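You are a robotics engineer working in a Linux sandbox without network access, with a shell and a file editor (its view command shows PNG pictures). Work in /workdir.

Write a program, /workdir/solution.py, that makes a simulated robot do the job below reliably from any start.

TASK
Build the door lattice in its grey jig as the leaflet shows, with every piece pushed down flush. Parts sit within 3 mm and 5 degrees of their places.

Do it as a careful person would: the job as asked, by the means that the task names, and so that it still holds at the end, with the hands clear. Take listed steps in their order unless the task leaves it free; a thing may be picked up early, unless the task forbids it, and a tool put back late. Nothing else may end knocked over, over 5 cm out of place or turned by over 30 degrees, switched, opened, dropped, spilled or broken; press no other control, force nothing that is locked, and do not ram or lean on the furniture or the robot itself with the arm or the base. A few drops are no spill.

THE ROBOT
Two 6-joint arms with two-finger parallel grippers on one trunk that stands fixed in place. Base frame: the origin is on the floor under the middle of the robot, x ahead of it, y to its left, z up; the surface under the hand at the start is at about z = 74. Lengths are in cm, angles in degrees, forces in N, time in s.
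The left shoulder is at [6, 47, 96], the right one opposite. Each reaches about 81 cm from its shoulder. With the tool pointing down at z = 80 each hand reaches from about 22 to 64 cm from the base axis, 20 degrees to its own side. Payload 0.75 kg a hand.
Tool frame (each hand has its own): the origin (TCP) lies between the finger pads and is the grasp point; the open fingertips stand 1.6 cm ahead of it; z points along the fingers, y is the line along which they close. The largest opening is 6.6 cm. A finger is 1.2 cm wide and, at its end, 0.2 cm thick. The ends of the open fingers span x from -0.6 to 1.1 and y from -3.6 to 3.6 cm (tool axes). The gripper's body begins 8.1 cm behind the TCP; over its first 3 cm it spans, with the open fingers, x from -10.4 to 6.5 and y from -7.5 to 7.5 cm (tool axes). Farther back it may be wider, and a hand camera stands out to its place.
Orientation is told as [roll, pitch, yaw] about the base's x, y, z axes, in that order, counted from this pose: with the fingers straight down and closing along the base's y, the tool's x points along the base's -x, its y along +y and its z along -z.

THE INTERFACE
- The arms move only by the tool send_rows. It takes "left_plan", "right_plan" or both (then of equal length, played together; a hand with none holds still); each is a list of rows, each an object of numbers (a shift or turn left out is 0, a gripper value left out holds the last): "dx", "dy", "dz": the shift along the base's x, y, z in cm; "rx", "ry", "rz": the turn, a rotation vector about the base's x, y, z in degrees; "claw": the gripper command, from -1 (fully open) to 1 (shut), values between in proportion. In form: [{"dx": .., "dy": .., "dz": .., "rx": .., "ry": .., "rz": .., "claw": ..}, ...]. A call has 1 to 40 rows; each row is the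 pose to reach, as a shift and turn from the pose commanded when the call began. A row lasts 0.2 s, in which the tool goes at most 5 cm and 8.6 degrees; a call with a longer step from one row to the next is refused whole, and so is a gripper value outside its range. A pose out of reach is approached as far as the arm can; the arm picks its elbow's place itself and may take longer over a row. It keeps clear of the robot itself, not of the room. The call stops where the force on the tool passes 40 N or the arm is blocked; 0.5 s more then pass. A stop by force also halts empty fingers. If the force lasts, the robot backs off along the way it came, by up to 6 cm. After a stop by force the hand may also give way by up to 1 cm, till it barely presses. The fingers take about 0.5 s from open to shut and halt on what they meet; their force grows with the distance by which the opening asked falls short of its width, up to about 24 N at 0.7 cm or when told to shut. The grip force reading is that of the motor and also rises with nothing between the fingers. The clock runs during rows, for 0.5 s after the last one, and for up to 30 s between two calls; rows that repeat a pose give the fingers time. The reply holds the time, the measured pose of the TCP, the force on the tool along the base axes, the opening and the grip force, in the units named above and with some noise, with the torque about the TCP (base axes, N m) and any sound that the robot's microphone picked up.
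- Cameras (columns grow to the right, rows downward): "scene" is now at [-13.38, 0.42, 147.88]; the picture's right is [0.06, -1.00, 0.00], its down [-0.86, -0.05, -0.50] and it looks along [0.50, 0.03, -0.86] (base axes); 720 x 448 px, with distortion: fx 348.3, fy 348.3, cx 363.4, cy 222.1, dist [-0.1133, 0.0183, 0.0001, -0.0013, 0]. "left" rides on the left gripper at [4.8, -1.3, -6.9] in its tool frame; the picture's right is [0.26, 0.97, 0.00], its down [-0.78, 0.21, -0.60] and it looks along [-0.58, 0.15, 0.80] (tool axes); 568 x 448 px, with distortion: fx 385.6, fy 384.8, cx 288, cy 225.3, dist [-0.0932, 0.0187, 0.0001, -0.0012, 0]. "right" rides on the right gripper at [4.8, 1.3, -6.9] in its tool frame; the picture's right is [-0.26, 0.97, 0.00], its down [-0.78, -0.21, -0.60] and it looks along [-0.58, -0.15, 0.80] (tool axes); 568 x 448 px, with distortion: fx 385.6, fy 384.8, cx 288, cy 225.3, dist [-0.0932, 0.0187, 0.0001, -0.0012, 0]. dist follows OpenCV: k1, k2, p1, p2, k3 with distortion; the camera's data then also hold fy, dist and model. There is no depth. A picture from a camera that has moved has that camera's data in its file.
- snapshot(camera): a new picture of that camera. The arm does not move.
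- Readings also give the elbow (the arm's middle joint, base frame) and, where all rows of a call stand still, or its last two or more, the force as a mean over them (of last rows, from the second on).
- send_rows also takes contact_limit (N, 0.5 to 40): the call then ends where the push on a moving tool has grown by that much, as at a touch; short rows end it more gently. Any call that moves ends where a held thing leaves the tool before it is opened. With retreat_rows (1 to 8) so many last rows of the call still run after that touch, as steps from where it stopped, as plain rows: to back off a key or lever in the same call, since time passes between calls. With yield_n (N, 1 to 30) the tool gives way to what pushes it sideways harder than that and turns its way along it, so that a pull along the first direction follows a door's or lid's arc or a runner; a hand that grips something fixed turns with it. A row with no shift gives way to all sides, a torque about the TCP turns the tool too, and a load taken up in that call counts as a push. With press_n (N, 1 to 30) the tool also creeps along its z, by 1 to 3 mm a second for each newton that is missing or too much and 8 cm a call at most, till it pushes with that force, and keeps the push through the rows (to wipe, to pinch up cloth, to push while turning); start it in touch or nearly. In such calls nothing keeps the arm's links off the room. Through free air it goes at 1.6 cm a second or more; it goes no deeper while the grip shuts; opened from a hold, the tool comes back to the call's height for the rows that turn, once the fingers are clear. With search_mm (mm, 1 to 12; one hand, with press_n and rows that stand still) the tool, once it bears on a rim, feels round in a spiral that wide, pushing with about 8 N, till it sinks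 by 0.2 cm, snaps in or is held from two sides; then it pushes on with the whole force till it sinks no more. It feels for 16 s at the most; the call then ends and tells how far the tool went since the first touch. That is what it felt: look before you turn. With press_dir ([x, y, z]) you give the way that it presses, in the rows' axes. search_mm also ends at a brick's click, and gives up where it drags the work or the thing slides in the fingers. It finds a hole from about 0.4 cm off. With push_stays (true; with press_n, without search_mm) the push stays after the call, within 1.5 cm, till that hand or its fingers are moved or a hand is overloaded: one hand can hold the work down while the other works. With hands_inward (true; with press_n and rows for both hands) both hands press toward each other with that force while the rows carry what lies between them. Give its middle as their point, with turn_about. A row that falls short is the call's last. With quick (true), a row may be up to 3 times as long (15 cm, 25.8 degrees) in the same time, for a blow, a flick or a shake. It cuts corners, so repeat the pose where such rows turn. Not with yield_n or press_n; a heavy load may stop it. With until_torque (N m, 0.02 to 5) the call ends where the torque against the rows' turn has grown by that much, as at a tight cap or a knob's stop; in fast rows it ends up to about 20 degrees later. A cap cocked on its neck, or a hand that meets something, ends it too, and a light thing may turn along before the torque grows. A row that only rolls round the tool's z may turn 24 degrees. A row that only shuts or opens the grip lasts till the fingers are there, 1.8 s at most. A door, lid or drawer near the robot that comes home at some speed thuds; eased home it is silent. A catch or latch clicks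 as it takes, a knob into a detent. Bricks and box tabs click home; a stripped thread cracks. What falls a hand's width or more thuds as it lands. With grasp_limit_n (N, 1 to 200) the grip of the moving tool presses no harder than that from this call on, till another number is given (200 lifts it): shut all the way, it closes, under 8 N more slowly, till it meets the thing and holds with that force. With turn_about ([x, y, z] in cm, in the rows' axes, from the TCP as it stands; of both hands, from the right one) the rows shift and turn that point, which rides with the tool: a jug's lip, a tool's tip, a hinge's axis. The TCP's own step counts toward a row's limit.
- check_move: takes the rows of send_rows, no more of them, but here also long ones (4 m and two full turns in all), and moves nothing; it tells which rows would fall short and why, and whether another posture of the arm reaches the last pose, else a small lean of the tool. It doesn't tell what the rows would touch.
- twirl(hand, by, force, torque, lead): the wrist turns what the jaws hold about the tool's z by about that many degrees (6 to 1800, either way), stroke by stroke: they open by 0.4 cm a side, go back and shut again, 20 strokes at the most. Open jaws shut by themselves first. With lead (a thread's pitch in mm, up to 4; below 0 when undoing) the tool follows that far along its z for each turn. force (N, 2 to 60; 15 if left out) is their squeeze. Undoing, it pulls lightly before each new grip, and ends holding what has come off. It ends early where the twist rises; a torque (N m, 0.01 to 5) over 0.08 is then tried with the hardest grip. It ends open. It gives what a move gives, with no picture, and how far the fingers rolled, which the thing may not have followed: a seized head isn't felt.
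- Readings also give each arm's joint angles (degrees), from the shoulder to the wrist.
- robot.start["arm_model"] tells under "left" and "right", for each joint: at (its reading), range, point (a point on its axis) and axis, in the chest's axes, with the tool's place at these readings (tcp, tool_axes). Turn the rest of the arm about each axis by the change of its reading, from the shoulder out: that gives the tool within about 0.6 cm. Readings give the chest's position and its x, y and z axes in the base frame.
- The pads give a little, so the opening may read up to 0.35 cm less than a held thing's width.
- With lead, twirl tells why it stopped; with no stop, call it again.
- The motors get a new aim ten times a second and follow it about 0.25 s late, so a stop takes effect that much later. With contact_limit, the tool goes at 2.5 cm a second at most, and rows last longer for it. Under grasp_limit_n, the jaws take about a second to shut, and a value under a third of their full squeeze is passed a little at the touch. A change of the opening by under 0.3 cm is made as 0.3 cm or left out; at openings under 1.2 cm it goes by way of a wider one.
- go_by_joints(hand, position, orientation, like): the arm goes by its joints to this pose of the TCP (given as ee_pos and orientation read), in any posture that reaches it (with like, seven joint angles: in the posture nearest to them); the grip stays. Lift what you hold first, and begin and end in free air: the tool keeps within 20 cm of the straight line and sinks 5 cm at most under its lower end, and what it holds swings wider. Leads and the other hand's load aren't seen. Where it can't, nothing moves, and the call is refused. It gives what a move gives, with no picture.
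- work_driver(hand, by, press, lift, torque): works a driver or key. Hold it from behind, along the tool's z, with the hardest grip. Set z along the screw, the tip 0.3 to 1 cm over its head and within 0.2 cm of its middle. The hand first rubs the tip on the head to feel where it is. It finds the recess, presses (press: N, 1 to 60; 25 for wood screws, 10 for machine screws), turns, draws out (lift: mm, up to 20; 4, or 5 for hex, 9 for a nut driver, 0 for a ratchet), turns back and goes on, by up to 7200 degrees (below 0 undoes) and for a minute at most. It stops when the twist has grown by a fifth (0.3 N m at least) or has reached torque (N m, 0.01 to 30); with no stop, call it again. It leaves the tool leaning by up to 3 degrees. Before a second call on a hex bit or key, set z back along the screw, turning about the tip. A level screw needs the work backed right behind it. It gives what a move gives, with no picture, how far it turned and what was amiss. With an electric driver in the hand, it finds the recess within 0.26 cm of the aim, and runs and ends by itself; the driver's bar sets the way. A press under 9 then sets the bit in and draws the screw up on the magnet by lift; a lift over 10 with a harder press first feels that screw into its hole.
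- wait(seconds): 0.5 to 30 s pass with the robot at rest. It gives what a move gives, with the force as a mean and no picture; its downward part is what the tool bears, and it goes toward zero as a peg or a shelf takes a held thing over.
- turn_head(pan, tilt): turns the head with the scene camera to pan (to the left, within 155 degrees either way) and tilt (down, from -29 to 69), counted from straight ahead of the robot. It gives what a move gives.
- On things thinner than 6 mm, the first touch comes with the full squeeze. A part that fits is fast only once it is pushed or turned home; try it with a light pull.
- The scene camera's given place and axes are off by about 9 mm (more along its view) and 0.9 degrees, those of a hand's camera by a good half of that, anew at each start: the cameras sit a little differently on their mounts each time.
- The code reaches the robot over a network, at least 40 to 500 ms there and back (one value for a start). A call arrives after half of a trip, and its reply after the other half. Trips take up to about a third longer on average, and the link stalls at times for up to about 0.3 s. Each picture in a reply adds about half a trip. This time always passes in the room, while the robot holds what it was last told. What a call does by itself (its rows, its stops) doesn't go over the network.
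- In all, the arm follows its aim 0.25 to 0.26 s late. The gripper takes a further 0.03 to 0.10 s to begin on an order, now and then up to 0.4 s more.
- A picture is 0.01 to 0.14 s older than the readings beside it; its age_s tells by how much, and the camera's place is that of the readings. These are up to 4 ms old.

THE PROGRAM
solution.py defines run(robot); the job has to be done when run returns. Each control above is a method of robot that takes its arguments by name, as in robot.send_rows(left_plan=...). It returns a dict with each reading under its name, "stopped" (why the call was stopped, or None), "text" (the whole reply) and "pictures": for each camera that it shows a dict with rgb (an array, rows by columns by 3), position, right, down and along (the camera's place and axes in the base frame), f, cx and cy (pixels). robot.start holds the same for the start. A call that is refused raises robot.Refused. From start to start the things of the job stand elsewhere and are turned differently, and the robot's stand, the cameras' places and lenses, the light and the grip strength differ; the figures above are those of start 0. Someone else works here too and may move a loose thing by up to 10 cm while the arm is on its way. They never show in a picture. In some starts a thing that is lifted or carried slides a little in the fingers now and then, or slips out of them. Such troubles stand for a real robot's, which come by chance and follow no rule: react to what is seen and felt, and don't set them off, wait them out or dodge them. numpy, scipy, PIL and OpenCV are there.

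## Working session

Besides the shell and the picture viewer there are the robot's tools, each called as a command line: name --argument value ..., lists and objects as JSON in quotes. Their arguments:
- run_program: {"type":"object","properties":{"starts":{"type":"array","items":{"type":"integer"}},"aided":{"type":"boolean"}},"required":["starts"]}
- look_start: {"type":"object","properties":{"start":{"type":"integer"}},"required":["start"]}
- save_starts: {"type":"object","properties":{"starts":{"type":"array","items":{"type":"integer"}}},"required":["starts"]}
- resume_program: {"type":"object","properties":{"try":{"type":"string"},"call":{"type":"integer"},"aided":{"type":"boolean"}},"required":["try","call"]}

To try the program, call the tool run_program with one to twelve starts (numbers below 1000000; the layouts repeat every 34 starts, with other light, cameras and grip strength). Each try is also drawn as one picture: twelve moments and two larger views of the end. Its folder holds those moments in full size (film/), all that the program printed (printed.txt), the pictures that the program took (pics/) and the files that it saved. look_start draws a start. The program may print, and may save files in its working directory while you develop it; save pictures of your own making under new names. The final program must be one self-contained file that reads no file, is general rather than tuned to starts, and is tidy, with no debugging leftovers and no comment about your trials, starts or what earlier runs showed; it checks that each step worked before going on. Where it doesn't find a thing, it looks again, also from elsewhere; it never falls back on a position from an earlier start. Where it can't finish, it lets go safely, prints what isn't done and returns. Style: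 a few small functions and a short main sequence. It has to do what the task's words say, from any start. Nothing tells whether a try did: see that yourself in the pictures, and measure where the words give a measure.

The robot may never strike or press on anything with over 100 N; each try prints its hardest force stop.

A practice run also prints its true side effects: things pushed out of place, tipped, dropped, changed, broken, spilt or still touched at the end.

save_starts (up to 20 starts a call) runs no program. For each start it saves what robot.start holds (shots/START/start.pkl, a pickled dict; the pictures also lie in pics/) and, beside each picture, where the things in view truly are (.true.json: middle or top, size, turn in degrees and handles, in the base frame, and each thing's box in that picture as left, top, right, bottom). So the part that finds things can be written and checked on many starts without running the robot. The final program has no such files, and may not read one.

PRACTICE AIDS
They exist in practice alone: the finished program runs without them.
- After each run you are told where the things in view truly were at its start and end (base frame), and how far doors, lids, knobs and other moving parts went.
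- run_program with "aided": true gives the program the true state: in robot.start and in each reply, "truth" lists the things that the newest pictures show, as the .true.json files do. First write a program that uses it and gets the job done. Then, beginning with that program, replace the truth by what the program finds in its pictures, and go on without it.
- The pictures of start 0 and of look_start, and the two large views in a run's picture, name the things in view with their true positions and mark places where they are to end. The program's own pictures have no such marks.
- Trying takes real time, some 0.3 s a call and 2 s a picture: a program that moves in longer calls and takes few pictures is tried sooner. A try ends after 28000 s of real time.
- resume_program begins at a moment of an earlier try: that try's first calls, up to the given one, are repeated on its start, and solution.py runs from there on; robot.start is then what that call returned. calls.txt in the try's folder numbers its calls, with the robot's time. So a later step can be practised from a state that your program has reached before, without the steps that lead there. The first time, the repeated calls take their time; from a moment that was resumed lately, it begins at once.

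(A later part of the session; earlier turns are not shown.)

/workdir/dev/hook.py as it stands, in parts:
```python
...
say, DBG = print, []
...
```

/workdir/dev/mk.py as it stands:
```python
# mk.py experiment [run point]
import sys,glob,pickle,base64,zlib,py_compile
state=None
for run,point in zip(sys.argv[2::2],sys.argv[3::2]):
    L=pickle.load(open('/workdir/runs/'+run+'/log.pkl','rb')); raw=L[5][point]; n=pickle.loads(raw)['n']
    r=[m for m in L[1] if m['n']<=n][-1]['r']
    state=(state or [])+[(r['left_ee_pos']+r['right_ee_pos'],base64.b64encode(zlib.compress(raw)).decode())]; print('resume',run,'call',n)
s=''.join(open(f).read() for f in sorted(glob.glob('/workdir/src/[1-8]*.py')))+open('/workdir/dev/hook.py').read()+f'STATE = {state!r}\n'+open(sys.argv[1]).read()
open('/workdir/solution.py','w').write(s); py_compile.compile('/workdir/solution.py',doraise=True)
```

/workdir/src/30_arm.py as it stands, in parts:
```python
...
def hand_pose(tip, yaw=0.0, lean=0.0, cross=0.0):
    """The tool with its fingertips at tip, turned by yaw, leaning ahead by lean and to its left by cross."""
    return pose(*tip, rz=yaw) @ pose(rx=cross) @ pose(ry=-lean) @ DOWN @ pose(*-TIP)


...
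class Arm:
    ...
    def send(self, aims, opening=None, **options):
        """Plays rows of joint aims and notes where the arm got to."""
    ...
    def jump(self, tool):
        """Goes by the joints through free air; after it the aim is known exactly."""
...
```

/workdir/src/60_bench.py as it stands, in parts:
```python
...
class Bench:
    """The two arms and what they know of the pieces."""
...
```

View /workdir/tmp/s.png

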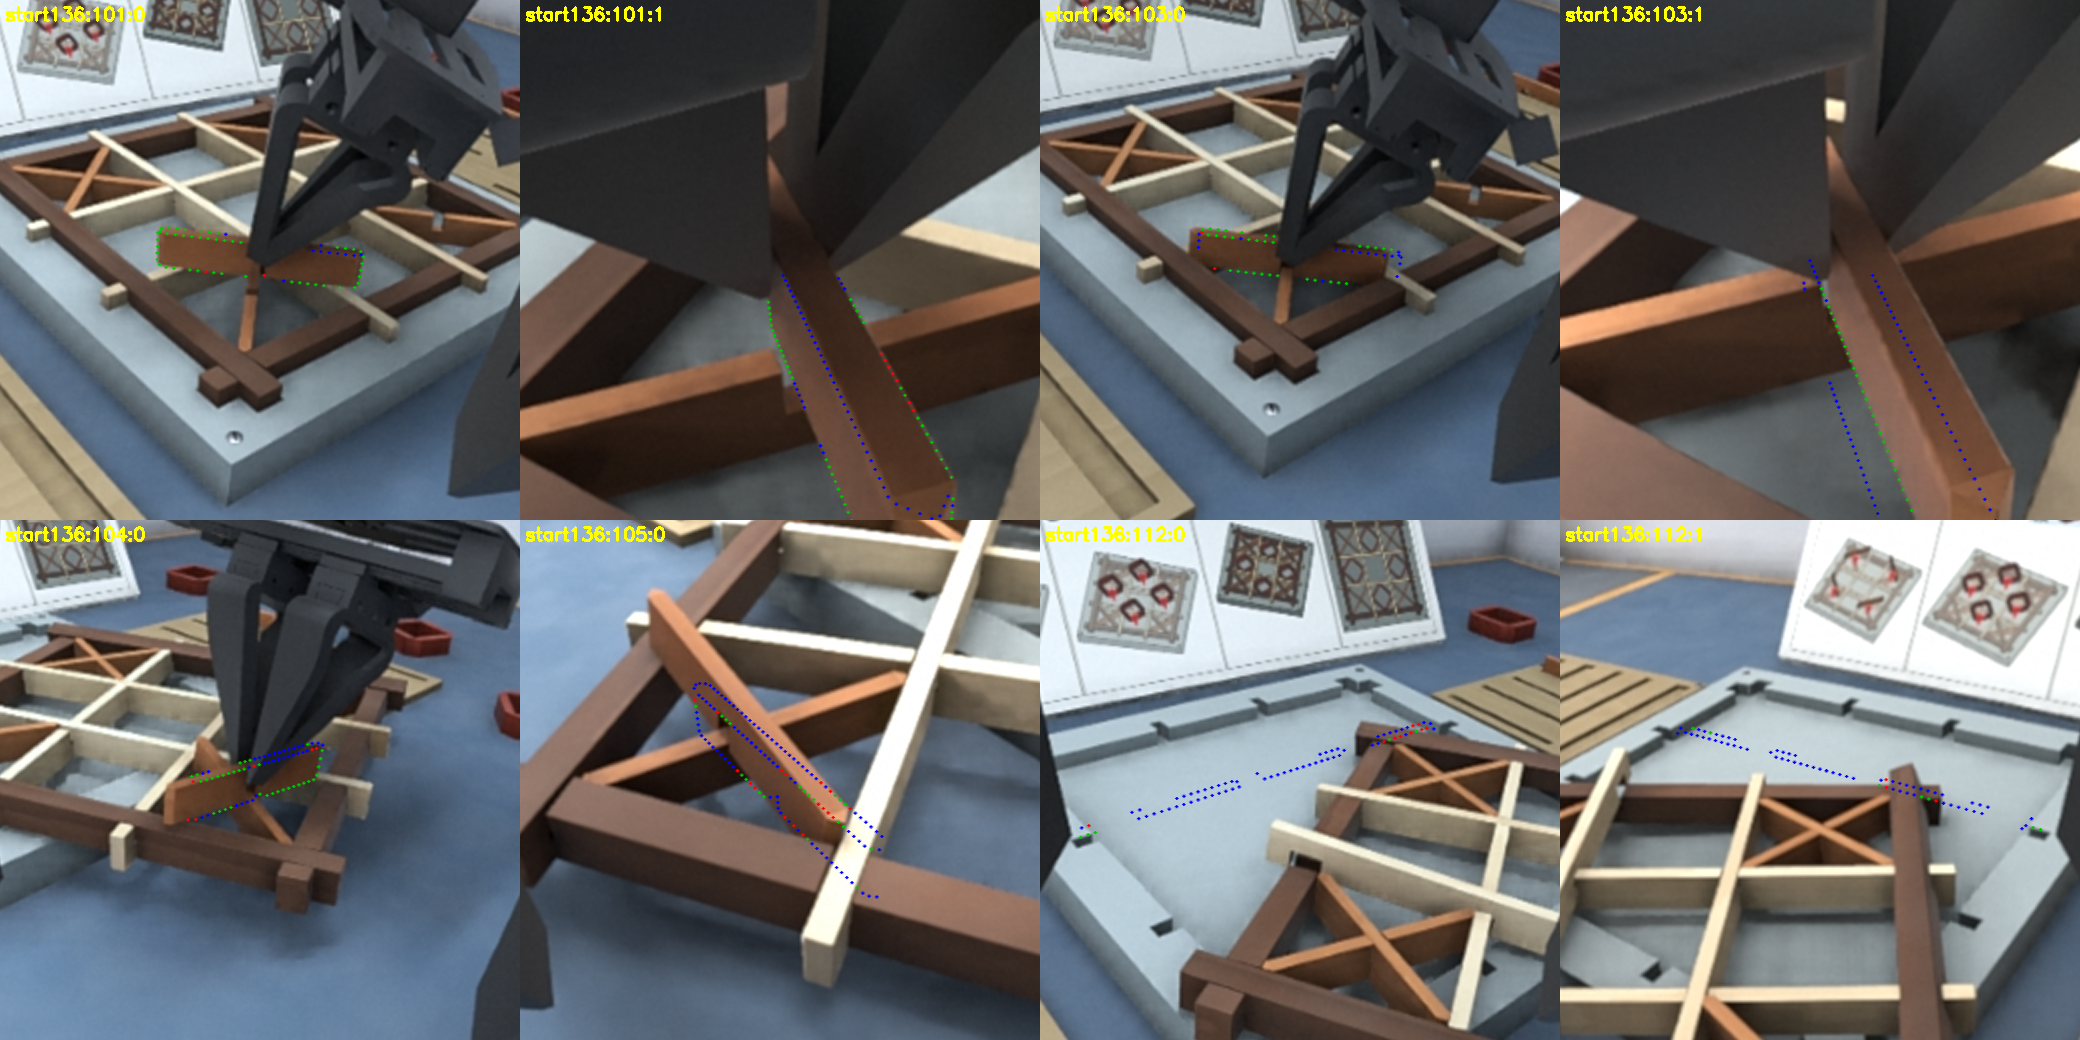

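```bash
cd /workdir && cat > dev/e21.py <<'E'
def main(robot):
    b = Bench(robot)
    for a in b.arms: a.jump(hand_pose((36, 38 * a.sign, 96), -20 * a.sign))
    for a in b.arms:
        for q3, q5 in ((26, 32),):
            q = np.array([-45 * a.sign, 58, q3, 0, q5, 0], float); a.send([q]); a.send([q])
            for way in (np.arange(59.1, 70, 0.9), np.arange(69, 60, -1.3)):
                out = []
                try:
                    for q[1] in way:
                        a.send([q]); out.append(f'{a.q[1] - q[1]:.1f}')
                except Trouble: out.append('STOP')
                say(a.side, f'{way[0]:.1f}..', *out)
        a.jump(hand_pose((36, 38 * a.sign, 96), -20 * a.sign))
E
python3 dev/mk.py dev/e21.py; grep -c "hold down" runs/05[259]*/dbg.txt | awk -F: '{s+=$2} END{print "hold downs",s}'; grep -h "no room" runs/05[259]*/dbg.txt | wc -l; grep -H "^    sight \(strip\|ring\)" runs/05[259]*/dbg.txt | awk '$5<0.6' | sed 's/runs.//; s/.dbg.txt:  *sight//' | cut -d']' -f1 | sed 's/  */ /g' | sort -k4 -n | head -40;  grep -h "^    sight \(strip\|ring\)" runs/05[259]*/dbg.txt | wc -l
```

```text
hold downs 10
0
059_start141 strip 5 0.16 [-0.49 -0.21 -0.89 -0.21 9.78 -0.02
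052_start109 strip 4 0.19 [-2.16 0.08 0.19 -0.02 -2.49 0.01
059_start136 strip 7 0.28 [-0.26 0.01 0.12 0.06 -5.92 0.04
059_start136 strip 7 0.41 [-0.08 0.36 -0.19 0.2 -0.19 0.03
052_start83 strip 7 0.42 [ 0.1 -0.03 0.03 0.03 -1.33 -0.05
052_start83 strip 4 0.43 [ 0.03 0.02 0. 0.13 -0.23 0.01
059_start140 strip 7 0.43 [-0.04 0.02 -0. 0.44 -2.06 0.36
059_start136 strip 7 0.44 [ 0.32 -0.01 -0.14 -0. -0.66 -0.05
059_start144 strip 7 0.44 [ 0.23 0.3 -0.28 0.28 -2.98 -0.04
052_start103 strip 7 0.45 [-0. -0.05 -0.11 0.04 0.16 0.01
055_start105 strip 4 0.45 [-0.1 0.02 -0.01 0.07 0.19 0.02
052_start106 strip 7 0.46 [-0.04 -0.03 -0.01 0.05 -0.48 -0.02
055_start105 strip 7 0.46 [-0.03 0.3 -0.15 -0.01 -3.13 0.03
059_start116 strip 7 0.46 [-0.08 0.07 0.05 -0.03 -3.1 -0.04
059_start144 strip 7 0.46 [-0.13 -0.01 -0.03 -0.04 -6.99 -0.16
059_start140 strip 4 0.47 [-0.08 0.01 0.01 0.49 -0.28 0.03
052_start120 strip 4 0.48 [-0.04 0.01 -0.05 -0.1 0.19 0.16
052_start120 strip 7 0.48 [-0.08 -0. 0.03 0.1 -0.71 0.06
052_start83 strip 6 0.48 [ 0.06 0.02 0.04 -0. -4.19 -0. 
055_start110 strip 7 0.48 [ 0.02 0. 0.05 0.06 -0.53 0.04
059_start141 strip 3 0.48 [-0.21 0. 0.05 -0.04 -1.44 0.02
059_start144 strip 4 0.48 [-0.01 -0.01 -0.01 -0. 0.11 -0.03
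055_start102 strip 7 0.5 [ 0.04 0. 0.04 0.15 -0.22 0.35
059_start119 strip 8 0.5 [-0.04 -0.01 -0.02 0.01 -2.23 0. 
059_start144 strip 7 0.5 [-0.37 -0.23 0.18 0.08 0.61 -0.22
052_start115 strip 7 0.51 [ 0.01 -0.04 0.01 0.28 -1.48 0.38
059_start136 strip 4 0.51 [ 0. -0. -0.01 0.06 -0.29 0.03
059_start140 strip 7 0.51 [-0.02 -0. -0.07 0.03 -0.99 0.1 
059_start143 strip 7 0.51 [ 0.12 -0.01 0.14 0.04 -1.08 0.01
059_start116 strip 7 0.52 [ 0. 0.07 -0.32 0.37 2.13 -0.17
052_start115 strip 6 0.53 [ 0.01 -0.05 0.06 0.03 -3.13 -0.03
055_start102 strip 7 0.53 [-0.01 0. -0.04 0.33 -0.57 -0.07
055_start110 strip 7 0.53 [-0.07 0. 0.01 0.4 -1.72 0.47
059_start136 strip 6 0.53 [-0.06 0.02 0.01 -0.12 -0.18 -0.09
059_start137 strip 7 0.53 [ 0.01 -0.03 -0.02 0.46 0.01 0.05
052_start103 strip 6 0.54 [-0.03 -0. -0.01 0.04 0.3 -0.08
052_start109 strip 7 0.54 [-0.01 -0.02 0.12 0.12 -0.86 0.01
052_start113 strip 7 0.54 [-0.03 -0. -0. 0.22 0.25 0.07
052_start73 strip 2 0.54 [ 0.08 -0.02 -0.41 0.28 15.06 -1.23
052_start73 strip 6 0.54 [ 0.05 0.04 -0.18 -0.02 -0.1 -0. 
885
```

run_program --starts '[73,119,116,105,106,139]'

```text
start 73: the program ran to its end; ended at 49 s after 48 calls; force stops 0; side effects: none; picture: runs/060_start73/film.png
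truly, at the start (base frame, cm): 
truly, at the end (base frame, cm): 
left 59.1.. 1.2 1.1 1.0 0.6 -0.0 -0.4 -0.1 0.2 0.6 1.0 0.8 0.4 0.7
left 69.0.. 1.5 3.0 2.1 2.7 2.3 1.6 2.3
right 59.1.. 0.2 -0.1 -0.0 0.6 0.2 -0.2 -0.1 0.1 0.3 0.3 0.4 -0.8 -1.3
right 69.0.. -0.5 0.9 1.7 2.6 2.7 2.2 2.7

start 119: the program ran to its end; ended at 49 s after 48 calls; force stops 0; side effects: none; picture: runs/060_start119/film.png
truly, at the start (base frame, cm): 
truly, at the end (base frame, cm): 
left 59.1.. 0.0 -0.2 0.0 -0.1 -0.2 0.8 1.0 0.9 2.3 2.0 1.2 0.4 -0.2
left 69.0.. 0.5 1.9 2.8 3.1 1.9 2.1 2.6
right 59.1.. 0.5 0.5 0.5 0.3 -0.0 0.8 0.7 1.0 1.5 1.2 0.8 0.7 0.3
right 69.0.. 1.2 0.8 1.8 1.7 1.5 1.1 0.8

start 116: the program ran to its end; ended at 60 s after 48 calls; force stops 1, the hardest at 40 N; side effects: none; picture: runs/060_start116/film.png
truly, at the start (base frame, cm): 
truly, at the end (base frame, cm): 
left 59.1.. 0.5 0.3 0.9 0.0 1.0 2.0 1.5 0.7 1.2 0.9 1.6 1.1 0.4
left 69.0.. 1.4 2.4 2.5 3.5 2.6 3.0 2.4
right 59.1.. 2.7 3.5 2.8 2.6 1.7 2.1 1.7 1.1 0.8 0.1 -0.7 -1.7 STOP
right 69.0.. -1.7 -0.5 0.8 1.9 2.7 3.1 3.9

start 105: the program ran to its end; ended at 53 s after 48 calls; force stops 0; side effects: none; picture: runs/060_start105/film.png
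truly, at the start (base frame, cm): 
truly, at the end (base frame, cm): 
left 59.1.. 2.5 1.6 1.0 0.1 1.0 0.7 0.2 0.1 -0.1 -0.2 0.3 -0.4 -0.2
left 69.0.. 0.8 1.3 1.3 0.5 0.9 2.1 2.0
right 59.1.. 1.6 2.1 1.4 1.1 0.6 0.7 0.8 1.0 0.1 0.4 -0.4 0.1 0.3
right 69.0.. 1.4 1.4 1.8 2.2 2.4 1.9 2.4

start 106: the program ran to its end; ended at 62 s after 48 calls; force stops 0; side effects: none; picture: runs/060_start106/film.png
truly, at the start (base frame, cm): 
truly, at the end (base frame, cm): 
left 59.1.. 1.2 1.1 0.8 0.9 0.9 0.6 0.9 1.2 0.7 0.3 0.3 0.4 0.3
left 69.0.. 1.4 2.6 2.4 2.7 2.5 2.7 2.9
right 59.1.. 0.9 0.9 1.1 1.0 0.8 0.6 0.4 0.8 1.2 0.9 0.8 0.1 0.4
right 69.0.. 1.3 2.4 2.3 2.6 2.8 2.5 2.4

start 139: the program ran to its end; ended at 61 s after 48 calls; force stops 0; side effects: none; picture: runs/060_start139/film.png
truly, at the start (base frame, cm): 
truly, at the end (base frame, cm): 
left 59.1.. 0.1 0.7 1.3 0.7 0.7 0.4 0.6 0.3 0.1 0.3 -0.3 -0.3 0.5
left 69.0.. 1.6 2.0 2.6 1.6 2.1 2.1 2.0
right 59.1.. 0.1 0.4 1.1 1.0 1.0 1.4 0.3 0.4 1.1 1.3 0.7 0.9 0.7
right 69.0.. 1.7 2.8 2.4 1.9 2.5 2.7 2.0
```

```bash
cd /workdir && ls && wc -l src/*.py && cat src/10_geom.py src/20_vision.py
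```

```text
__pycache__
dev
pics
runs
shots
solution.py
src
src_032
src_037
src_040
src_044
src_051
src_052
start0
tmp
  278 src/10_geom.py
  288 src/20_vision.py
  237 src/30_arm.py
   76 src/40_survey.py
  145 src/50_holds.py
  156 src/60_bench.py
  457 src/70_moves.py
   76 src/80_main.py
 1713 total
"""Builds the door lattice in its jig.

The program fits the edges of the kit's known shapes to its pictures. From the jig, each arm first learns where
its hand truly is. Then each piece, in the leaflet's order, is looked at, carried, felt into its joints and pushed
down, till the pictures show it flush. A piece that has been moved or has fallen is sought and taken up again.

Lengths are in cm and angles in degrees. Poses are 4 x 4 matrices in the jig's frame: its origin
is the middle of the jig at the height of the rim, x points away from the robot and y to its left.
"""
from contextlib import suppress
from functools import partial
from itertools import islice, product

import cv2
import numpy as np
from scipy.optimize import least_squares
from scipy.spatial.transform import Rotation

inv, norm = np.linalg.inv, np.linalg.norm


class Trouble(Exception):
    """A step did not work out."""


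# ------------------------------------------------------------------------------------ poses

def pose(x=0.0, y=0.0, z=0.0, rx=0.0, ry=0.0, rz=0.0):
    """A shift and a turn, the turn given as a rotation vector."""
    T = np.eye(4)
    T[:3, :3] = cv2.Rodrigues(np.radians([rx, ry, rz]).astype(float))[0]
    T[:3, 3] = x, y, z
    return T


def frame(axes, origin):
    T = np.eye(4)
    T[:3, :3] = Rotation.from_matrix(axes).as_matrix()
    T[:3, 3] = origin
    return T


def six(T):
    """The six numbers from which pose() makes T."""
    return np.r_[T[:3, 3], Rotation.from_matrix(T[:3, :3]).as_rotvec(degrees=True)]


def change(A, B):
    """The shift and the turn from A to B, along the outer axes."""
    return np.r_[B[:3, 3] - A[:3, 3], six(B @ inv(A))[3:]]


def changed(A, step):
    B = pose(0, 0, 0, *step[3:]) @ A
    B[:3, 3] = A[:3, 3] + step[:3]
    return B


def carry(T, points):
    return np.asarray(points, float) @ T[:3, :3].T + T[:3, 3]


def raised(T, height):
    return pose(z=height) @ T


def unit(v):
    return v / np.maximum(norm(v, axis=-1, keepdims=True), 1e-9)


def heading(v):
    return np.degrees(np.arctan2(v[1], v[0]))


# ------------------------------------------------------------------------------------ shapes

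COLOUR = {'jig': (205, 216, 220), 'mat': (98, 122, 155), 'tray': (205, 178, 137),
          'dark': (138, 102, 84), 'light': (255, 238, 202), 'strip': (222, 150, 100),
          'ring': (175, 75, 62), 'robot': (20, 20, 20)}
HEIGHT = 1.6
FLOOR, TABLE, GROOVE = -0.9, -2.1, -1.8
INNER, OUTER, CELL = 3.3, 10.2, 6.6
WIDTH = {'dark': 1.2, 'light': 0.6, 'strip': 0.5, 'ring': 5.0}
LENGTH = {'dark': 23.6, 'light': 23.6, 'strip': 8.37, 'ring': 5.0}
PLAY, RING_FLATS = 0.04, 5.92
TIP = np.array([0.34, 0.0, 1.57])


def ring_of(outline, z):
    return np.c_[outline, np.full(len(outline), z)]


def oblong(x0, x1, y0, y1):
    return np.array([[x0, y0], [x1, y0], [x1, y1], [x0, y1]], float)


def prism(outline, z0, z1, turn=0):
    return carry(pose(rz=turn), [ring_of(outline, z0), ring_of(outline, z1)])


def box(x0, x1, y0, y1, z0, z1, turn=0):
    return prism(oblong(x0, x1, y0, y1), z0, z1, turn)


class Shape:
    """Convex blocks of one colour, each given by the corners of its two end faces."""

    def __init__(self, kind, blocks):
        self.kind, self.colour = kind, np.array(COLOUR[kind], float)
        self.blocks = blocks
        self.planes, edges = [], []
        for low, high in blocks:
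            low_next, high_next = np.roll(low, -1, 0), np.roll(high, -1, 0)
            ends = [np.cross(face[1] - face[0], face[2] - face[1]) for face in (low, high)]
            normals = unit(np.r_[np.cross(high_next - low, high - low_next), ends])
            points = np.r_[(low + high_next) / 2, low[:1], high[:1]]
            normals *= np.sign(((points - np.r_[low, high].mean(0)) * normals).sum(1))[:, None]
            self.planes.append((normals, (normals * points).sum(1)))
            edges += [*zip(low, low_next), *zip(high, high_next), *zip(low, high)]
        self.edges = np.array(edges)

    def moved(self, T):
        return Shape(self.kind, [carry(T, block) for block in self.blocks])


def lap_cuts():
    """Where the laps of a bar, and the pockets of the jig, begin and end."""
    half = [OUTER + 0.6 + PLAY, OUTER - 0.6 - PLAY, INNER + 0.3 + PLAY, INNER - 0.3 - PLAY]
    return [-c for c in half] + half[::-1]


def jig_shape():
    cuts = lap_cuts()
    blocks = [box(-13.2, 13.2, -13.2, 13.2, TABLE, FLOOR)]
    for turn in (0, 90, 180, 270):
        blocks += [box(11.86, 13.2, -13.2, 13.2, TABLE, 0, turn),
                   box(cuts[7], 13.2, cuts[7], 13.2, TABLE, 0, turn)]
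        blocks += [box(10.88, 12, cuts[i], cuts[i + 1], FLOOR, 0, turn) for i in (1, 3, 5)]
    return Shape('jig', blocks)


def lap_level(laps_up):
    return (-HEIGHT / 2, 0) if laps_up else (0, HEIGHT / 2)


def bar_shape(kind, laps_up):
    w, end = WIDTH[kind] / 2, LENGTH[kind] / 2
    cuts = [-end, *lap_cuts(), end]
    return Shape(kind, [box(-end, end, -w, w, *lap_level(laps_up))] +
                 [box(cuts[i], cuts[i + 1], -w, w, *lap_level(not laps_up)) for i in range(0, 10, 2)])


def strip_shape(laps_up):
    w, end = WIDTH['strip'] / 2, LENGTH['strip'] / 2
    half = [[w + PLAY, -w], [end - w, -w], [end, 0], [end - w, w], [w + PLAY, w]]
    return Shape('strip', [box(-w - PLAY, w + PLAY, -w, w, *lap_level(laps_up))] +
                 [prism(half, -HEIGHT / 2, HEIGHT / 2, turn) for turn in (0, 180)])


def ring_shape(out=WIDTH['ring'] / 2, wall=0.6):
    cut, hole = RING_FLATS / 2 ** 0.5 - out, out - wall
    mitre = (cut + out) / 2
    side = [[hole, -hole], [mitre, -mitre], [out, -cut], [out, cut], [mitre, mitre], [hole, hole]]
    return Shape('ring', [prism(side, -HEIGHT / 2, HEIGHT / 2, turn) for turn in (0, 90, 180, 270)])


def finger_blocks(margin=0.0):
    """The finger on the tool's +y side, as it stands when shut: its point, its middle and its root."""
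    grow = margin * np.array([-1, 1, -1, 1])
    tip, neck, waist, root = (ring_of(oblong(*np.array(sides) + grow), z) for *sides, z in (
        (-0.14, 0.84, -0.01, 0.165, 1.53 + margin), (-1.3, 1.43, 0.32, 1.65, -1.5),
        (-2.0, 2.3, 0.42, 2.4, -2.6), (-3.0, 2.85, 0.55, 2.8, -4.0)))
    tip[1:3] += 0.029 * (tip - neck)[1:3]
    return [(tip, neck), (neck, waist), (waist, root), box(-3.0, 2.85, 0.55, 2.8, -8, -4.0)]


TRAYS = [(-13.2, 12.2, 16.03, 43.43), (-12.77, 9.37, -29.5, -16.47)]
BENCH = [(jig_shape(), np.eye(4)),
         (Shape('tray', [box(*tray, TABLE, -1.4) for tray in TRAYS]), np.eye(4)),
         (Shape('mat', [box(-200, 200, -200, 200, TABLE - 1, TABLE)]), np.eye(4))]
FINGER_POINT, FINGER_SHADE = Shape('robot', finger_blocks()[:1]), Shape('robot', finger_blocks(0.06))
FINGER_ROOT = Shape('robot', FINGER_SHADE.blocks[1:])
PALM = Shape('robot', [box(-2.7, 2.7, -7.7, 7.7, -11.3, -8), box(-3, 3, -3, 3, -23, -11),
                       box(-10.6, -3, -2.5, 2.5, -16.5, -10.3), box(2.7, 6.7, -2.5, 2.5, -9.3, -5.9)])


class Piece:
    """A piece of the lattice, where it is and where it belongs. Its x runs along it, its origin is its middle."""

    def __init__(self, name, kind, laps_up, at, lost=False):
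        self.name, self.kind, self.laps_up = name, kind, laps_up
        self.at, self.lost, self.place = at, lost, None
        self.strayed, self.tried = False, []
        self.width, self.length = WIDTH[kind], LENGTH[kind]
        self.is_bar, self.is_ring = kind in ('dark', 'light'), kind == 'ring'
        self.is_lower_bar, self.is_upper_bar = self.is_bar and laps_up, self.is_bar and not laps_up
        self.shape = (ring_shape() if self.is_ring else
                      bar_shape(kind, laps_up) if self.is_bar else strip_shape(laps_up))
        self.turns = [pose(rz=turn) for turn in range(0, 360, 90 if self.is_ring else 180)]
        self.ends = np.array([carry(turn, (self.length / 2, 0, 0)) for turn in self.turns])
        side = (np.linspace((2.2, -1.6, 0), (2.2, 1.6, 0), 4) if self.is_ring else
                np.linspace((0.06, 0, 0), (0.47, 0, 0), 7) * self.length)
        self.core = np.concatenate([carry(turn, side) for turn in self.turns])

    def alike(self, at):
        """The poses in which it looks the same as in this one."""
        return [at @ turn for turn in self.turns]

    def aligned(self):
        """Where it is, told with its x as near as can be to that of its place."""
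        return max(self.alike(self.at), key=lambda at: at[:3, 0] @ self.place[:3, 0])

    def roll(self):
        """The turn about its length that brings the side which is now up to where its top is; to lean is to lie."""
        return max((0,) if self.is_ring else (0, 90, -90, 180),
                   key=lambda roll: (self.at @ pose(rx=roll))[2, 2] + 0.4 * (roll % 180 > 0))

    def untwisted(self):
        """Its pose without the roll that closing fingers take out."""
        return self.at if self.is_ring else self.at @ pose(rx=-heading((self.at @ pose(rx=self.roll()))[2, 2:0:-1]))

    def section(self, roll):
        """Its width and height when it lies with such a roll."""
        return (HEIGHT, self.width) if roll % 180 else (self.width, HEIGHT)

    def thickness(self, at=None):
        """Its height as it now lies, or in another pose."""
        return np.abs((self.at if at is None else at)[2, 1:3]) @ (0 if self.is_ring else self.width, HEIGHT)

    def misfit(self):
        """How far its ends stray sideways from their places, and how high each stands above its place."""
        misses = carry(self.aligned(), self.ends) - carry(self.place, self.ends)
        return norm(misses[:, :2], axis=1).max() if self.at[2, 2] > 0.85 else np.inf, misses[:, 2]

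    def spread(self, along, aside, up):
        """Doubts about its pose, from those about the place of its ends."""
        pitch, yaw = np.degrees([up, aside]) / (self.length / 2)
        return np.array([along, aside, up, pitch if self.is_ring else min(10 * up, 3), pitch, yaw])

    def is_flush(self, within=0.17):
        stray, heights = self.misfit()
        return stray < 0.3 and heights.max() < within

    def has_entered(self):
        """Whether it has found its joints, so that a push would send it home."""
        stray, heights = self.misfit()
        if not self.is_bar:
            return stray < 0.17 and heights.mean() < 1.45
        if self.is_lower_bar:
            return stray < 0.25 and heights.max() < 0.5
        return stray < 0.2 and heights.mean() < 1.45 and abs(self.at[2, 1]) < 0.15

    def may_bind(self):
        """Whether it reaches down into the lattice, which is light and may come up with it."""
        lowest = carry(self.at, self.ends)[:, 2].min() - self.thickness() / 2
        return np.abs(self.at[:2, 3]).max() < 12 and lowest < 0.4 and not self.is_lower_bar


def kit():
    """The bars and strips, each in its groove, and the rings, which have yet to be found."""
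    z = GROOVE + HEIGHT / 2
    bars = [Piece(f'bar {i + 1}', 'dark' if i % 4 in (0, 3) else 'light', i < 4, pose(-0.5, y, z))
            for i, y in enumerate((17.5, 21.03, 24.3, 27.83, 31.62, 35.15, 38.42, 41.96))]
    strips = [Piece(f'strip {i + 1}', 'strip', i < 4, pose(-7.7 if i < 4 else 4.3, -17.6 - 3.595 * (i % 4), z))
              for i in range(8)]
    pieces = bars + strips + [Piece(f'ring {i + 1}', 'ring', True, pose(0, -35, z), lost=True) for i in range(4)]
    for piece, place in zip(pieces, leaflet()):
        piece.place = place
    return pieces


def leaflet():
    """The places in the leaflet's order: lower bars, upper bars, lower strips, upper strips, rings."""
    z, lines = FLOOR + HEIGHT / 2, (OUTER, INNER, -INNER, -OUTER)
    corners = [(x, y) for x in (CELL, -CELL) for y in (CELL, -CELL)]
    return ([pose(x, 0, z, rz=90) for x in lines] + [pose(0, y, z) for y in lines] +
            [pose(x, y, z, rz=heading((x, y)) + turn) for turn in (0, 90) for x, y in corners] +
            [pose(x, y, z, rz=45) for x, y in ((CELL, 0), (0, CELL), (0, -CELL), (-CELL, 0))])


# ------------------------------------------------------------------------------------ seeing

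UNSEEN = 0.25
HUE_BOOST = 3.0 * np.eye(3) - 2.0 / 3


class View:
    """A picture, with the pose that the robot reads for its camera and the pose found for it."""

    def __init__(self, picture):
        self.rgb = picture['rgb']
        self.image = cv2.GaussianBlur(self.rgb.astype(np.float32), (0, 0), 0.7)
        self.focus = np.array([picture['f'], picture.get('fy', picture['f'])], float)
        self.centre = np.array([picture['cx'], picture['cy']], float)
        self.dist = np.array(picture.get('dist', np.zeros(5)), float)
        self.read = frame(np.c_[picture['right'], picture['down'], picture['along']], picture['position'])
        self.at = self.read
        self.shades = []

    def pixels(self, points):
        """Pixels of points that are given in the camera's frame."""
        depth = np.maximum(points[..., 2], 1e-2)
        x, y = points[..., 0] / depth, points[..., 1] / depth
        k1, k2, p1, p2, _ = self.dist
        r2 = np.minimum(x * x + y * y, 2.5)
        radial = 1 + r2 * (k1 + k2 * r2)
        return np.stack([x * radial + 2 * p1 * x * y + p2 * (r2 + 2 * x * x),
                         y * radial + 2 * p2 * x * y + p1 * (r2 + 2 * y * y)], -1) * self.focus + self.centre

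    def rays(self, step):
        """The rays (x, y, 1) of every so many pixels."""
        uv = np.stack(np.meshgrid(*(np.arange(0.0, size, step) for size in self.rgb.shape[1::-1])), -1)
        matrix = np.r_[np.c_[np.diag(self.focus), self.centre], [[0, 0, 1]]]
        return cv2.convertPointsToHomogeneous(cv2.undistortPoints(uv.reshape(-1, 1, 2), matrix, self.dist))[:, 0]

    def slid(self, at, level):
        """A pose, slid along the line of sight to another level."""
        sight = (at - self.at)[:3, 3]
        return pose(*sight * (level - at[2, 3]) / sight[2]) @ at

    def from_above(self, xs, ys, z):
        """The picture as it falls on a level grid; black where the camera does not see it."""
        x, y = np.meshgrid(xs, ys, indexing='ij')
        uv = self.pixels(carry(inv(self.at), np.stack([x, y, np.full_like(x, z)], -1))).astype(np.float32)
        return cv2.remap(self.image, uv, None, cv2.INTER_LINEAR)


def lookup(image, uv):
    return cv2.remap(image, uv.astype(np.float32), None, cv2.INTER_LINEAR, borderMode=cv2.BORDER_REPLICATE)


def cast(things, camera, rays):
    """For rays (x, y, 1) in the camera's frame: the depth, the expected colour and the thing they meet."""
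    depth, colour, owner = np.full(len(rays), 1e4), np.zeros((len(rays), 3)), np.full(len(rays), -1)
    for index, (shape, at) in enumerate(things):
        local = inv(camera) @ at
        eye = inv(local)[:3, 3]
        for block, (normals, offsets) in zip(shape.blocks, shape.planes):
            corners = carry(local, block).reshape(-1, 3)
            near = np.arange(len(rays) if corners[:, 2].max() > 0 else 0)
            if corners[:, 2].min() > 0.1:
                flat = corners[:, :2] / corners[:, 2:]
                (x0, y0), (x1, y1) = flat.min(0), flat.max(0)
                near = np.flatnonzero((rays[:, 0] > x0) & (rays[:, 0] < x1) & (rays[:, 1] > y0) & (rays[:, 1] < y1))
            if not len(near):
                continue
            slope = rays[near] @ local[:3, :3] @ normals.T + 1e-12
            reach = (offsets - normals @ eye) / slope
            entry = np.where(slope < 0, reach, -1e9)
            enter, leave = entry.max(1), np.where(slope > 0, reach, 1e9).min(1)
            hit = (enter > 0) & (enter < leave) & (enter < depth[near])
            light = 0.5 + 0.5 * np.clip(normals @ at[2, :3], -0.5, 1)
            depth[near[hit]], owner[near[hit]] = enter[hit], index
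            colour[near[hit]] = shape.colour * light[entry.argmax(1)[hit], None]
    return depth, colour, owner


def edge_points(view, shape, at, spacing):
    """Points along the edges of a shape that fall inside the picture, and the edges' directions."""
    local = inv(view.at) @ at
    start, run = shape.edges[:, 0], shape.edges[:, 1] - shape.edges[:, 0]
    distance = np.maximum(norm(carry(local, start + run / 2), axis=1), 8)
    counts = np.clip(np.round(norm(run, axis=1) / distance * view.focus[0] / spacing), 1, 150).astype(int)
    counts[norm(run, axis=1) > 80] = 0
    edge = np.repeat(np.arange(len(run)), counts)
    share = (np.arange(len(edge)) - np.repeat(np.cumsum(counts) - counts, counts) + 0.5) / counts[edge]
    points = start[edge] + run[edge] * share[:, None]
    seen = carry(local, points)
    uv = view.pixels(seen)
    inside = ((seen[:, 2] > 1) & (norm(seen[:, :2], axis=1) < 1.4 * seen[:, 2]) &
              (uv > 4).all(1) & (uv < np.array(view.rgb.shape[1::-1]) - 5).all(1))
    return points[inside], seen[inside], unit(run[edge[inside]]) @ local[:3, :3].T


class Outline:
    """The points on the edges of things that should show in a view, and the colour step across each."""

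    def __init__(self, view, things, wanted=None, spacing=5.0):
        wanted = range(len(things)) if wanted is None else wanted
        parts = [edge_points(view, *things[i], spacing) for i in wanted]
        owner = np.repeat(wanted, [len(part[0]) for part in parts])
        points, seen, along = (np.concatenate(column) for column in zip(*parts))
        across = np.cross(unit(seen), along)
        side = unit(across) * norm(seen, axis=1, keepdims=True) / view.focus[0]
        rays = np.concatenate([seen + step * side for step in (-2, -0.05, 0.05, 2, -4, 4)])
        depth, colour, met = cast(things + view.shades, view.at, rays / rays[:, 2:])
        depth, colour, met = depth.reshape(6, -1), colour.reshape(6, -1, 3), met.reshape(6, -1)
        front, size = np.where(depth[1] < depth[2], met[1], met[2]), norm(colour[2] - colour[1], axis=1)
        shows = ((np.abs(np.minimum(depth[1], depth[2]) - seen[:, 2]) < 0.04) & (front == owner) &
                 (met[:4] < len(things)).all(0) & (norm(across, axis=1) > 0.15))
        stands_out = ((size > 25) & (norm(colour[[0, 3]] - colour[1:3], axis=2) < 1).all(0) &
                      (norm(colour[4:] - colour[1:3], axis=2) < 2 * size).all(0))
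        good = shows & stands_out
        self.view, self.owner, self.points = view, owner[good], points[good]
        self.step = unit((colour[2] - colour[1])[good] @ HUE_BOOST) @ HUE_BOOST
        self.uv = view.pixels(seen[good])
        tangent = unit(view.pixels(seen[good] + 0.01 * along[good]) - self.uv)
        normal = tangent[:, ::-1] * [1, -1]
        self.normal = normal * np.sign(((view.pixels(seen[good] + side[good]) - self.uv) * normal).sum(1))[:, None]
        self.world = np.zeros_like(self.points)
        for i in wanted:
            self.world[self.owner == i] = carry(things[i][1], self.points[self.owner == i])

    def match(self, reach):
        """Looks across each point, up to reach pixels, for the expected colour step."""
        self.found, self.weight = self.uv, np.zeros(len(self.uv))
        if not len(self.uv):
            return self
        offsets = np.arange(-reach - 1, reach + 1.01, 0.5)
        line = self.uv[:, None] + offsets[:, None] * self.normal[:, None]
        tangent = (self.normal[:, ::-1] * [1, -1])[:, None]
        profile = sum(lookup(self.view.image, line + k * tangent) for k in (-1, 0, 1)) / 3
        rise = ((profile[:, 2:] - profile[:, :-2]) * self.step[:, None]).sum(2)
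        offsets = offsets[1:-1]
        best = (rise * np.exp(-0.5 * (offsets / (reach + 0.5)) ** 2))[:, 1:-1].argmax(1) + 1
        before, peak, after = (rise[np.arange(len(rise)), best + k] for k in (-1, 0, 1))
        fine = 0.5 * (before - after) / np.minimum(before - 2 * peak + after, -1e-6)
        self.found = self.uv + (offsets[best] + 0.5 * np.clip(fine, -1, 1))[:, None] * self.normal
        self.weight = np.where((peak > 6) & (np.abs(fine) < 1), np.minimum(peak / 25, 1), 0)
        return self

    def misses(self, seen):
        """By how many pixels points in the camera's frame miss the edges that were found."""
        return ((self.view.pixels(seen) - self.found) * self.normal).sum(1)

    def hits(self):
        return (self.weight > 0) & (np.abs(((self.uv - self.found) * self.normal).sum(1)) < 1.0)

    def contrast(self, uv, blur):
        """How well the picture bears out the colour steps, for many sets of pixels at once."""
        image = cv2.GaussianBlur(self.view.image, (0, 0), blur)
        gap = 1.2 * blur * self.normal
        rise = ((lookup(image, uv + gap) - lookup(image, uv - gap)) * self.step).sum(-1)
        return np.tanh(rise / 50).sum(-1)


def scatter(points, steps):
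    """Copies of the points, each copy moved by one row of steps."""
    turns = Rotation.from_rotvec(steps[:, 3:], degrees=True).as_matrix()
    return points @ turns.transpose(0, 2, 1) + steps[:, None, :3]


def evolve(score, spread, rounds=6, crowd=1500):
    """The step of six numbers that scores best, by random search in a narrowing cloud."""
    random = np.random.default_rng(0)
    spread = np.array(spread, float)
    steps = random.normal(size=(crowd, 6)) * spread
    steps[0] = 0
    for k in range(rounds):
        elite = steps[np.argsort(-score(steps, 0.7 ** k))[:crowd // 40]]
        offspring = np.repeat(elite, 19, 0)
        steps = np.r_[elite, offspring + random.normal(size=offspring.shape) * spread * 0.3 * 0.62 ** k]
    return elite[0]


def search_camera(view, things, spread, blur=6.0):
    """Moves the view's camera, from far off, to where the things fit the picture best."""
    outline = Outline(view, things, spacing=18)
    seen = carry(inv(view.at), outline.world)
    step = evolve(lambda steps, k: outline.contrast(view.pixels(scatter(seen, steps)), max(blur * k, 1)), spread)
    view.at = view.at @ inv(pose(*step))


def solve(residuals, spread, so_far, scale):
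    """Robust Gauss-Newton steps, with each unknown held near -so_far by its spread."""
    x = np.zeros(len(spread))
    r = residuals(x)
    J = np.stack([(residuals(x + 1e-3 * e) - r) / 1e-3 for e in np.eye(len(x))], 1)
    hold = (0.5 / spread) ** 2
    for _ in range(8):
        weight = 1 / (1 + ((r + J @ x) / scale) ** 2)
        x = -np.linalg.solve(J.T @ (J * weight[:, None]) + np.diag(hold), J.T @ (weight * r) + hold * so_far)
    return x


def fit_camera(view, things, spread=(0.1,) * 3 + (0.2,) * 3, reaches=(4, 2)):
    """Refines the view's camera on the edges of the things; gives the share of them that it finds."""
    so_far = np.zeros(6)
    for reach in reaches:
        outline = Outline(view, things).match(reach)
        seen = carry(inv(view.at), outline.world)
        step = solve(lambda x: outline.weight * outline.misses(carry(pose(*x), seen)),
                     np.array(spread), so_far, max(reach / 5, 0.4))
        view.at, so_far = view.at @ inv(pose(*step)), so_far + step
    hits = (outline.weight > 0) & (np.abs(outline.misses(carry(pose(*step), seen))) < 0.7)
    return hits.sum() / max(len(hits), 100)


def search_shape(views, things, shape, at, spread, blur=0.25):
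    """The pose, within about spread of the given one, at which a shape fits the pictures best."""
    outlines = [Outline(view, things + [(shape, at)], [len(things)], spacing=8) for view in views]
    outlines = [outline for outline in outlines if len(outline.uv)]

    def score(steps, k):
        total = -((steps / spread) ** 2).sum(1)
        for o in outlines:
            local = inv(o.view.at) @ at
            size = o.view.focus[0] / max(norm(local[:3, 3]), 8)
            total += o.contrast(o.view.pixels(carry(local, scatter(o.points, steps))), max(blur * size * k, 0.8))
        return total

    return at @ pose(*evolve(score, spread))


def fit_shape(views, things, shape, at, spread=(0.3,) * 3 + (3.0,) * 3, reaches=(6, 3, 2)):
    """Refines the pose of a shape on its edges; gives it with the share of them that it finds."""
    so_far = np.zeros(6)
    for reach in reaches:
        outlines = [Outline(view, things + [(shape, at)], [len(things)], 3).match(reach) for view in views]

        def misses(x):
            return np.concatenate([o.misses(carry(inv(o.view.at) @ at @ pose(*x), o.points)) for o in outlines])

        weight = np.concatenate([o.weight for o in outlines])
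        step = solve(lambda x: weight * misses(x), np.array(spread) / 3, so_far, max(reach / 5, 0.5))
        hits = (weight > 0) & (np.abs(misses(step)) < 1.0)
        at, so_far = at @ pose(*step), so_far + step
    return at, hits.sum() / max(len(hits), 40)


def locate(views, things, shape, guesses, spread, possible=lambda at: True):
    """The best possible fit of a shape near any of the guessed poses, and the share of its edges that show there."""
    fits = []
    for at in guesses:
        for scale in (1, 0.4) if max(spread[:3]) > 0.45 else (1,):
            at = search_shape(views, things, shape, at, scale * np.array(spread), 0.6 * scale * max(spread[:3]))
        at, share = fit_shape(views, things, shape, at, spread, (3, 2, 2))
        fits.append((at, share * possible(at)))
    return max(fits, key=lambda fit: fit[1])


def tints(colours):
    """Colours as a brightness and two hues, in units that just tell the things here apart."""
    r, g, b = np.moveaxis(np.log(colours + 8), -1, 0)
    return np.stack([(r + g + b) / 1.5, (r - g) / 0.1, (g - b) / 0.1], -1)


def evidence(view, things, kind):
    """A map at half size of where a view shows the colour of a kind of piece, though no known thing has it there."""
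    def unlike(colour):
        return np.min([norm(seen - tints(np.multiply(colour, light)), axis=2) for light in (0.3, 0.5, 0.75, 1)], 0)

    rays, seen = view.rays(2), tints(view.image[::2, ::2])
    depth, expected, owner = cast(things + view.shades, view.at, rays)
    x, y, _ = carry(view.at, rays * depth[:, None]).T
    on_mat = (x > -33) & (x < (35 if kind == 'ring' else 14.5)) & (y > -59) & (y < 44)
    known, expected = ((owner < len(things)) & on_mat).reshape(seen.shape[:2]), tints(expected).reshape(seen.shape)
    seen -= np.median((seen - expected)[known], 0) if known.any() else 0
    rivals = [norm(seen - np.roll(expected, (i, j), (0, 1)), axis=2) for i in (-1, 0, 1) for j in (-1, 0, 1)]
    rivals.append(unlike(COLOUR['strip' if kind == 'ring' else 'ring']))
    found = np.clip(np.min(rivals, 0) - unlike(COLOUR[kind]), 0, 1).astype(np.float32)
    return np.where(known, cv2.morphologyEx(found, cv2.MORPH_OPEN, np.ones((2, 2))), np.float32(UNSEEN))


def search_colour(views, maps, points, at, spread):
    """The pose, within about spread of the given one, at which most of the points fall on evidence; and their share."""
    def score(steps, k):
        total = -0.003 * ((steps / spread) ** 2).sum(1)
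        for view, found in zip(views, maps):
            uv = view.pixels(carry(inv(view.at) @ at, scatter(points, steps))).astype(np.float32) / 2
            blurred = cv2.GaussianBlur(found, (0, 0), max(5 * k, 1.5))
            total += cv2.remap(blurred, uv, None, cv2.INTER_LINEAR, borderValue=UNSEEN).mean(1)
        return total / len(views)

    step = evolve(score, spread, rounds=10, crowd=16000)
    return at @ pose(*step), score(step[None], 0)[0]
```

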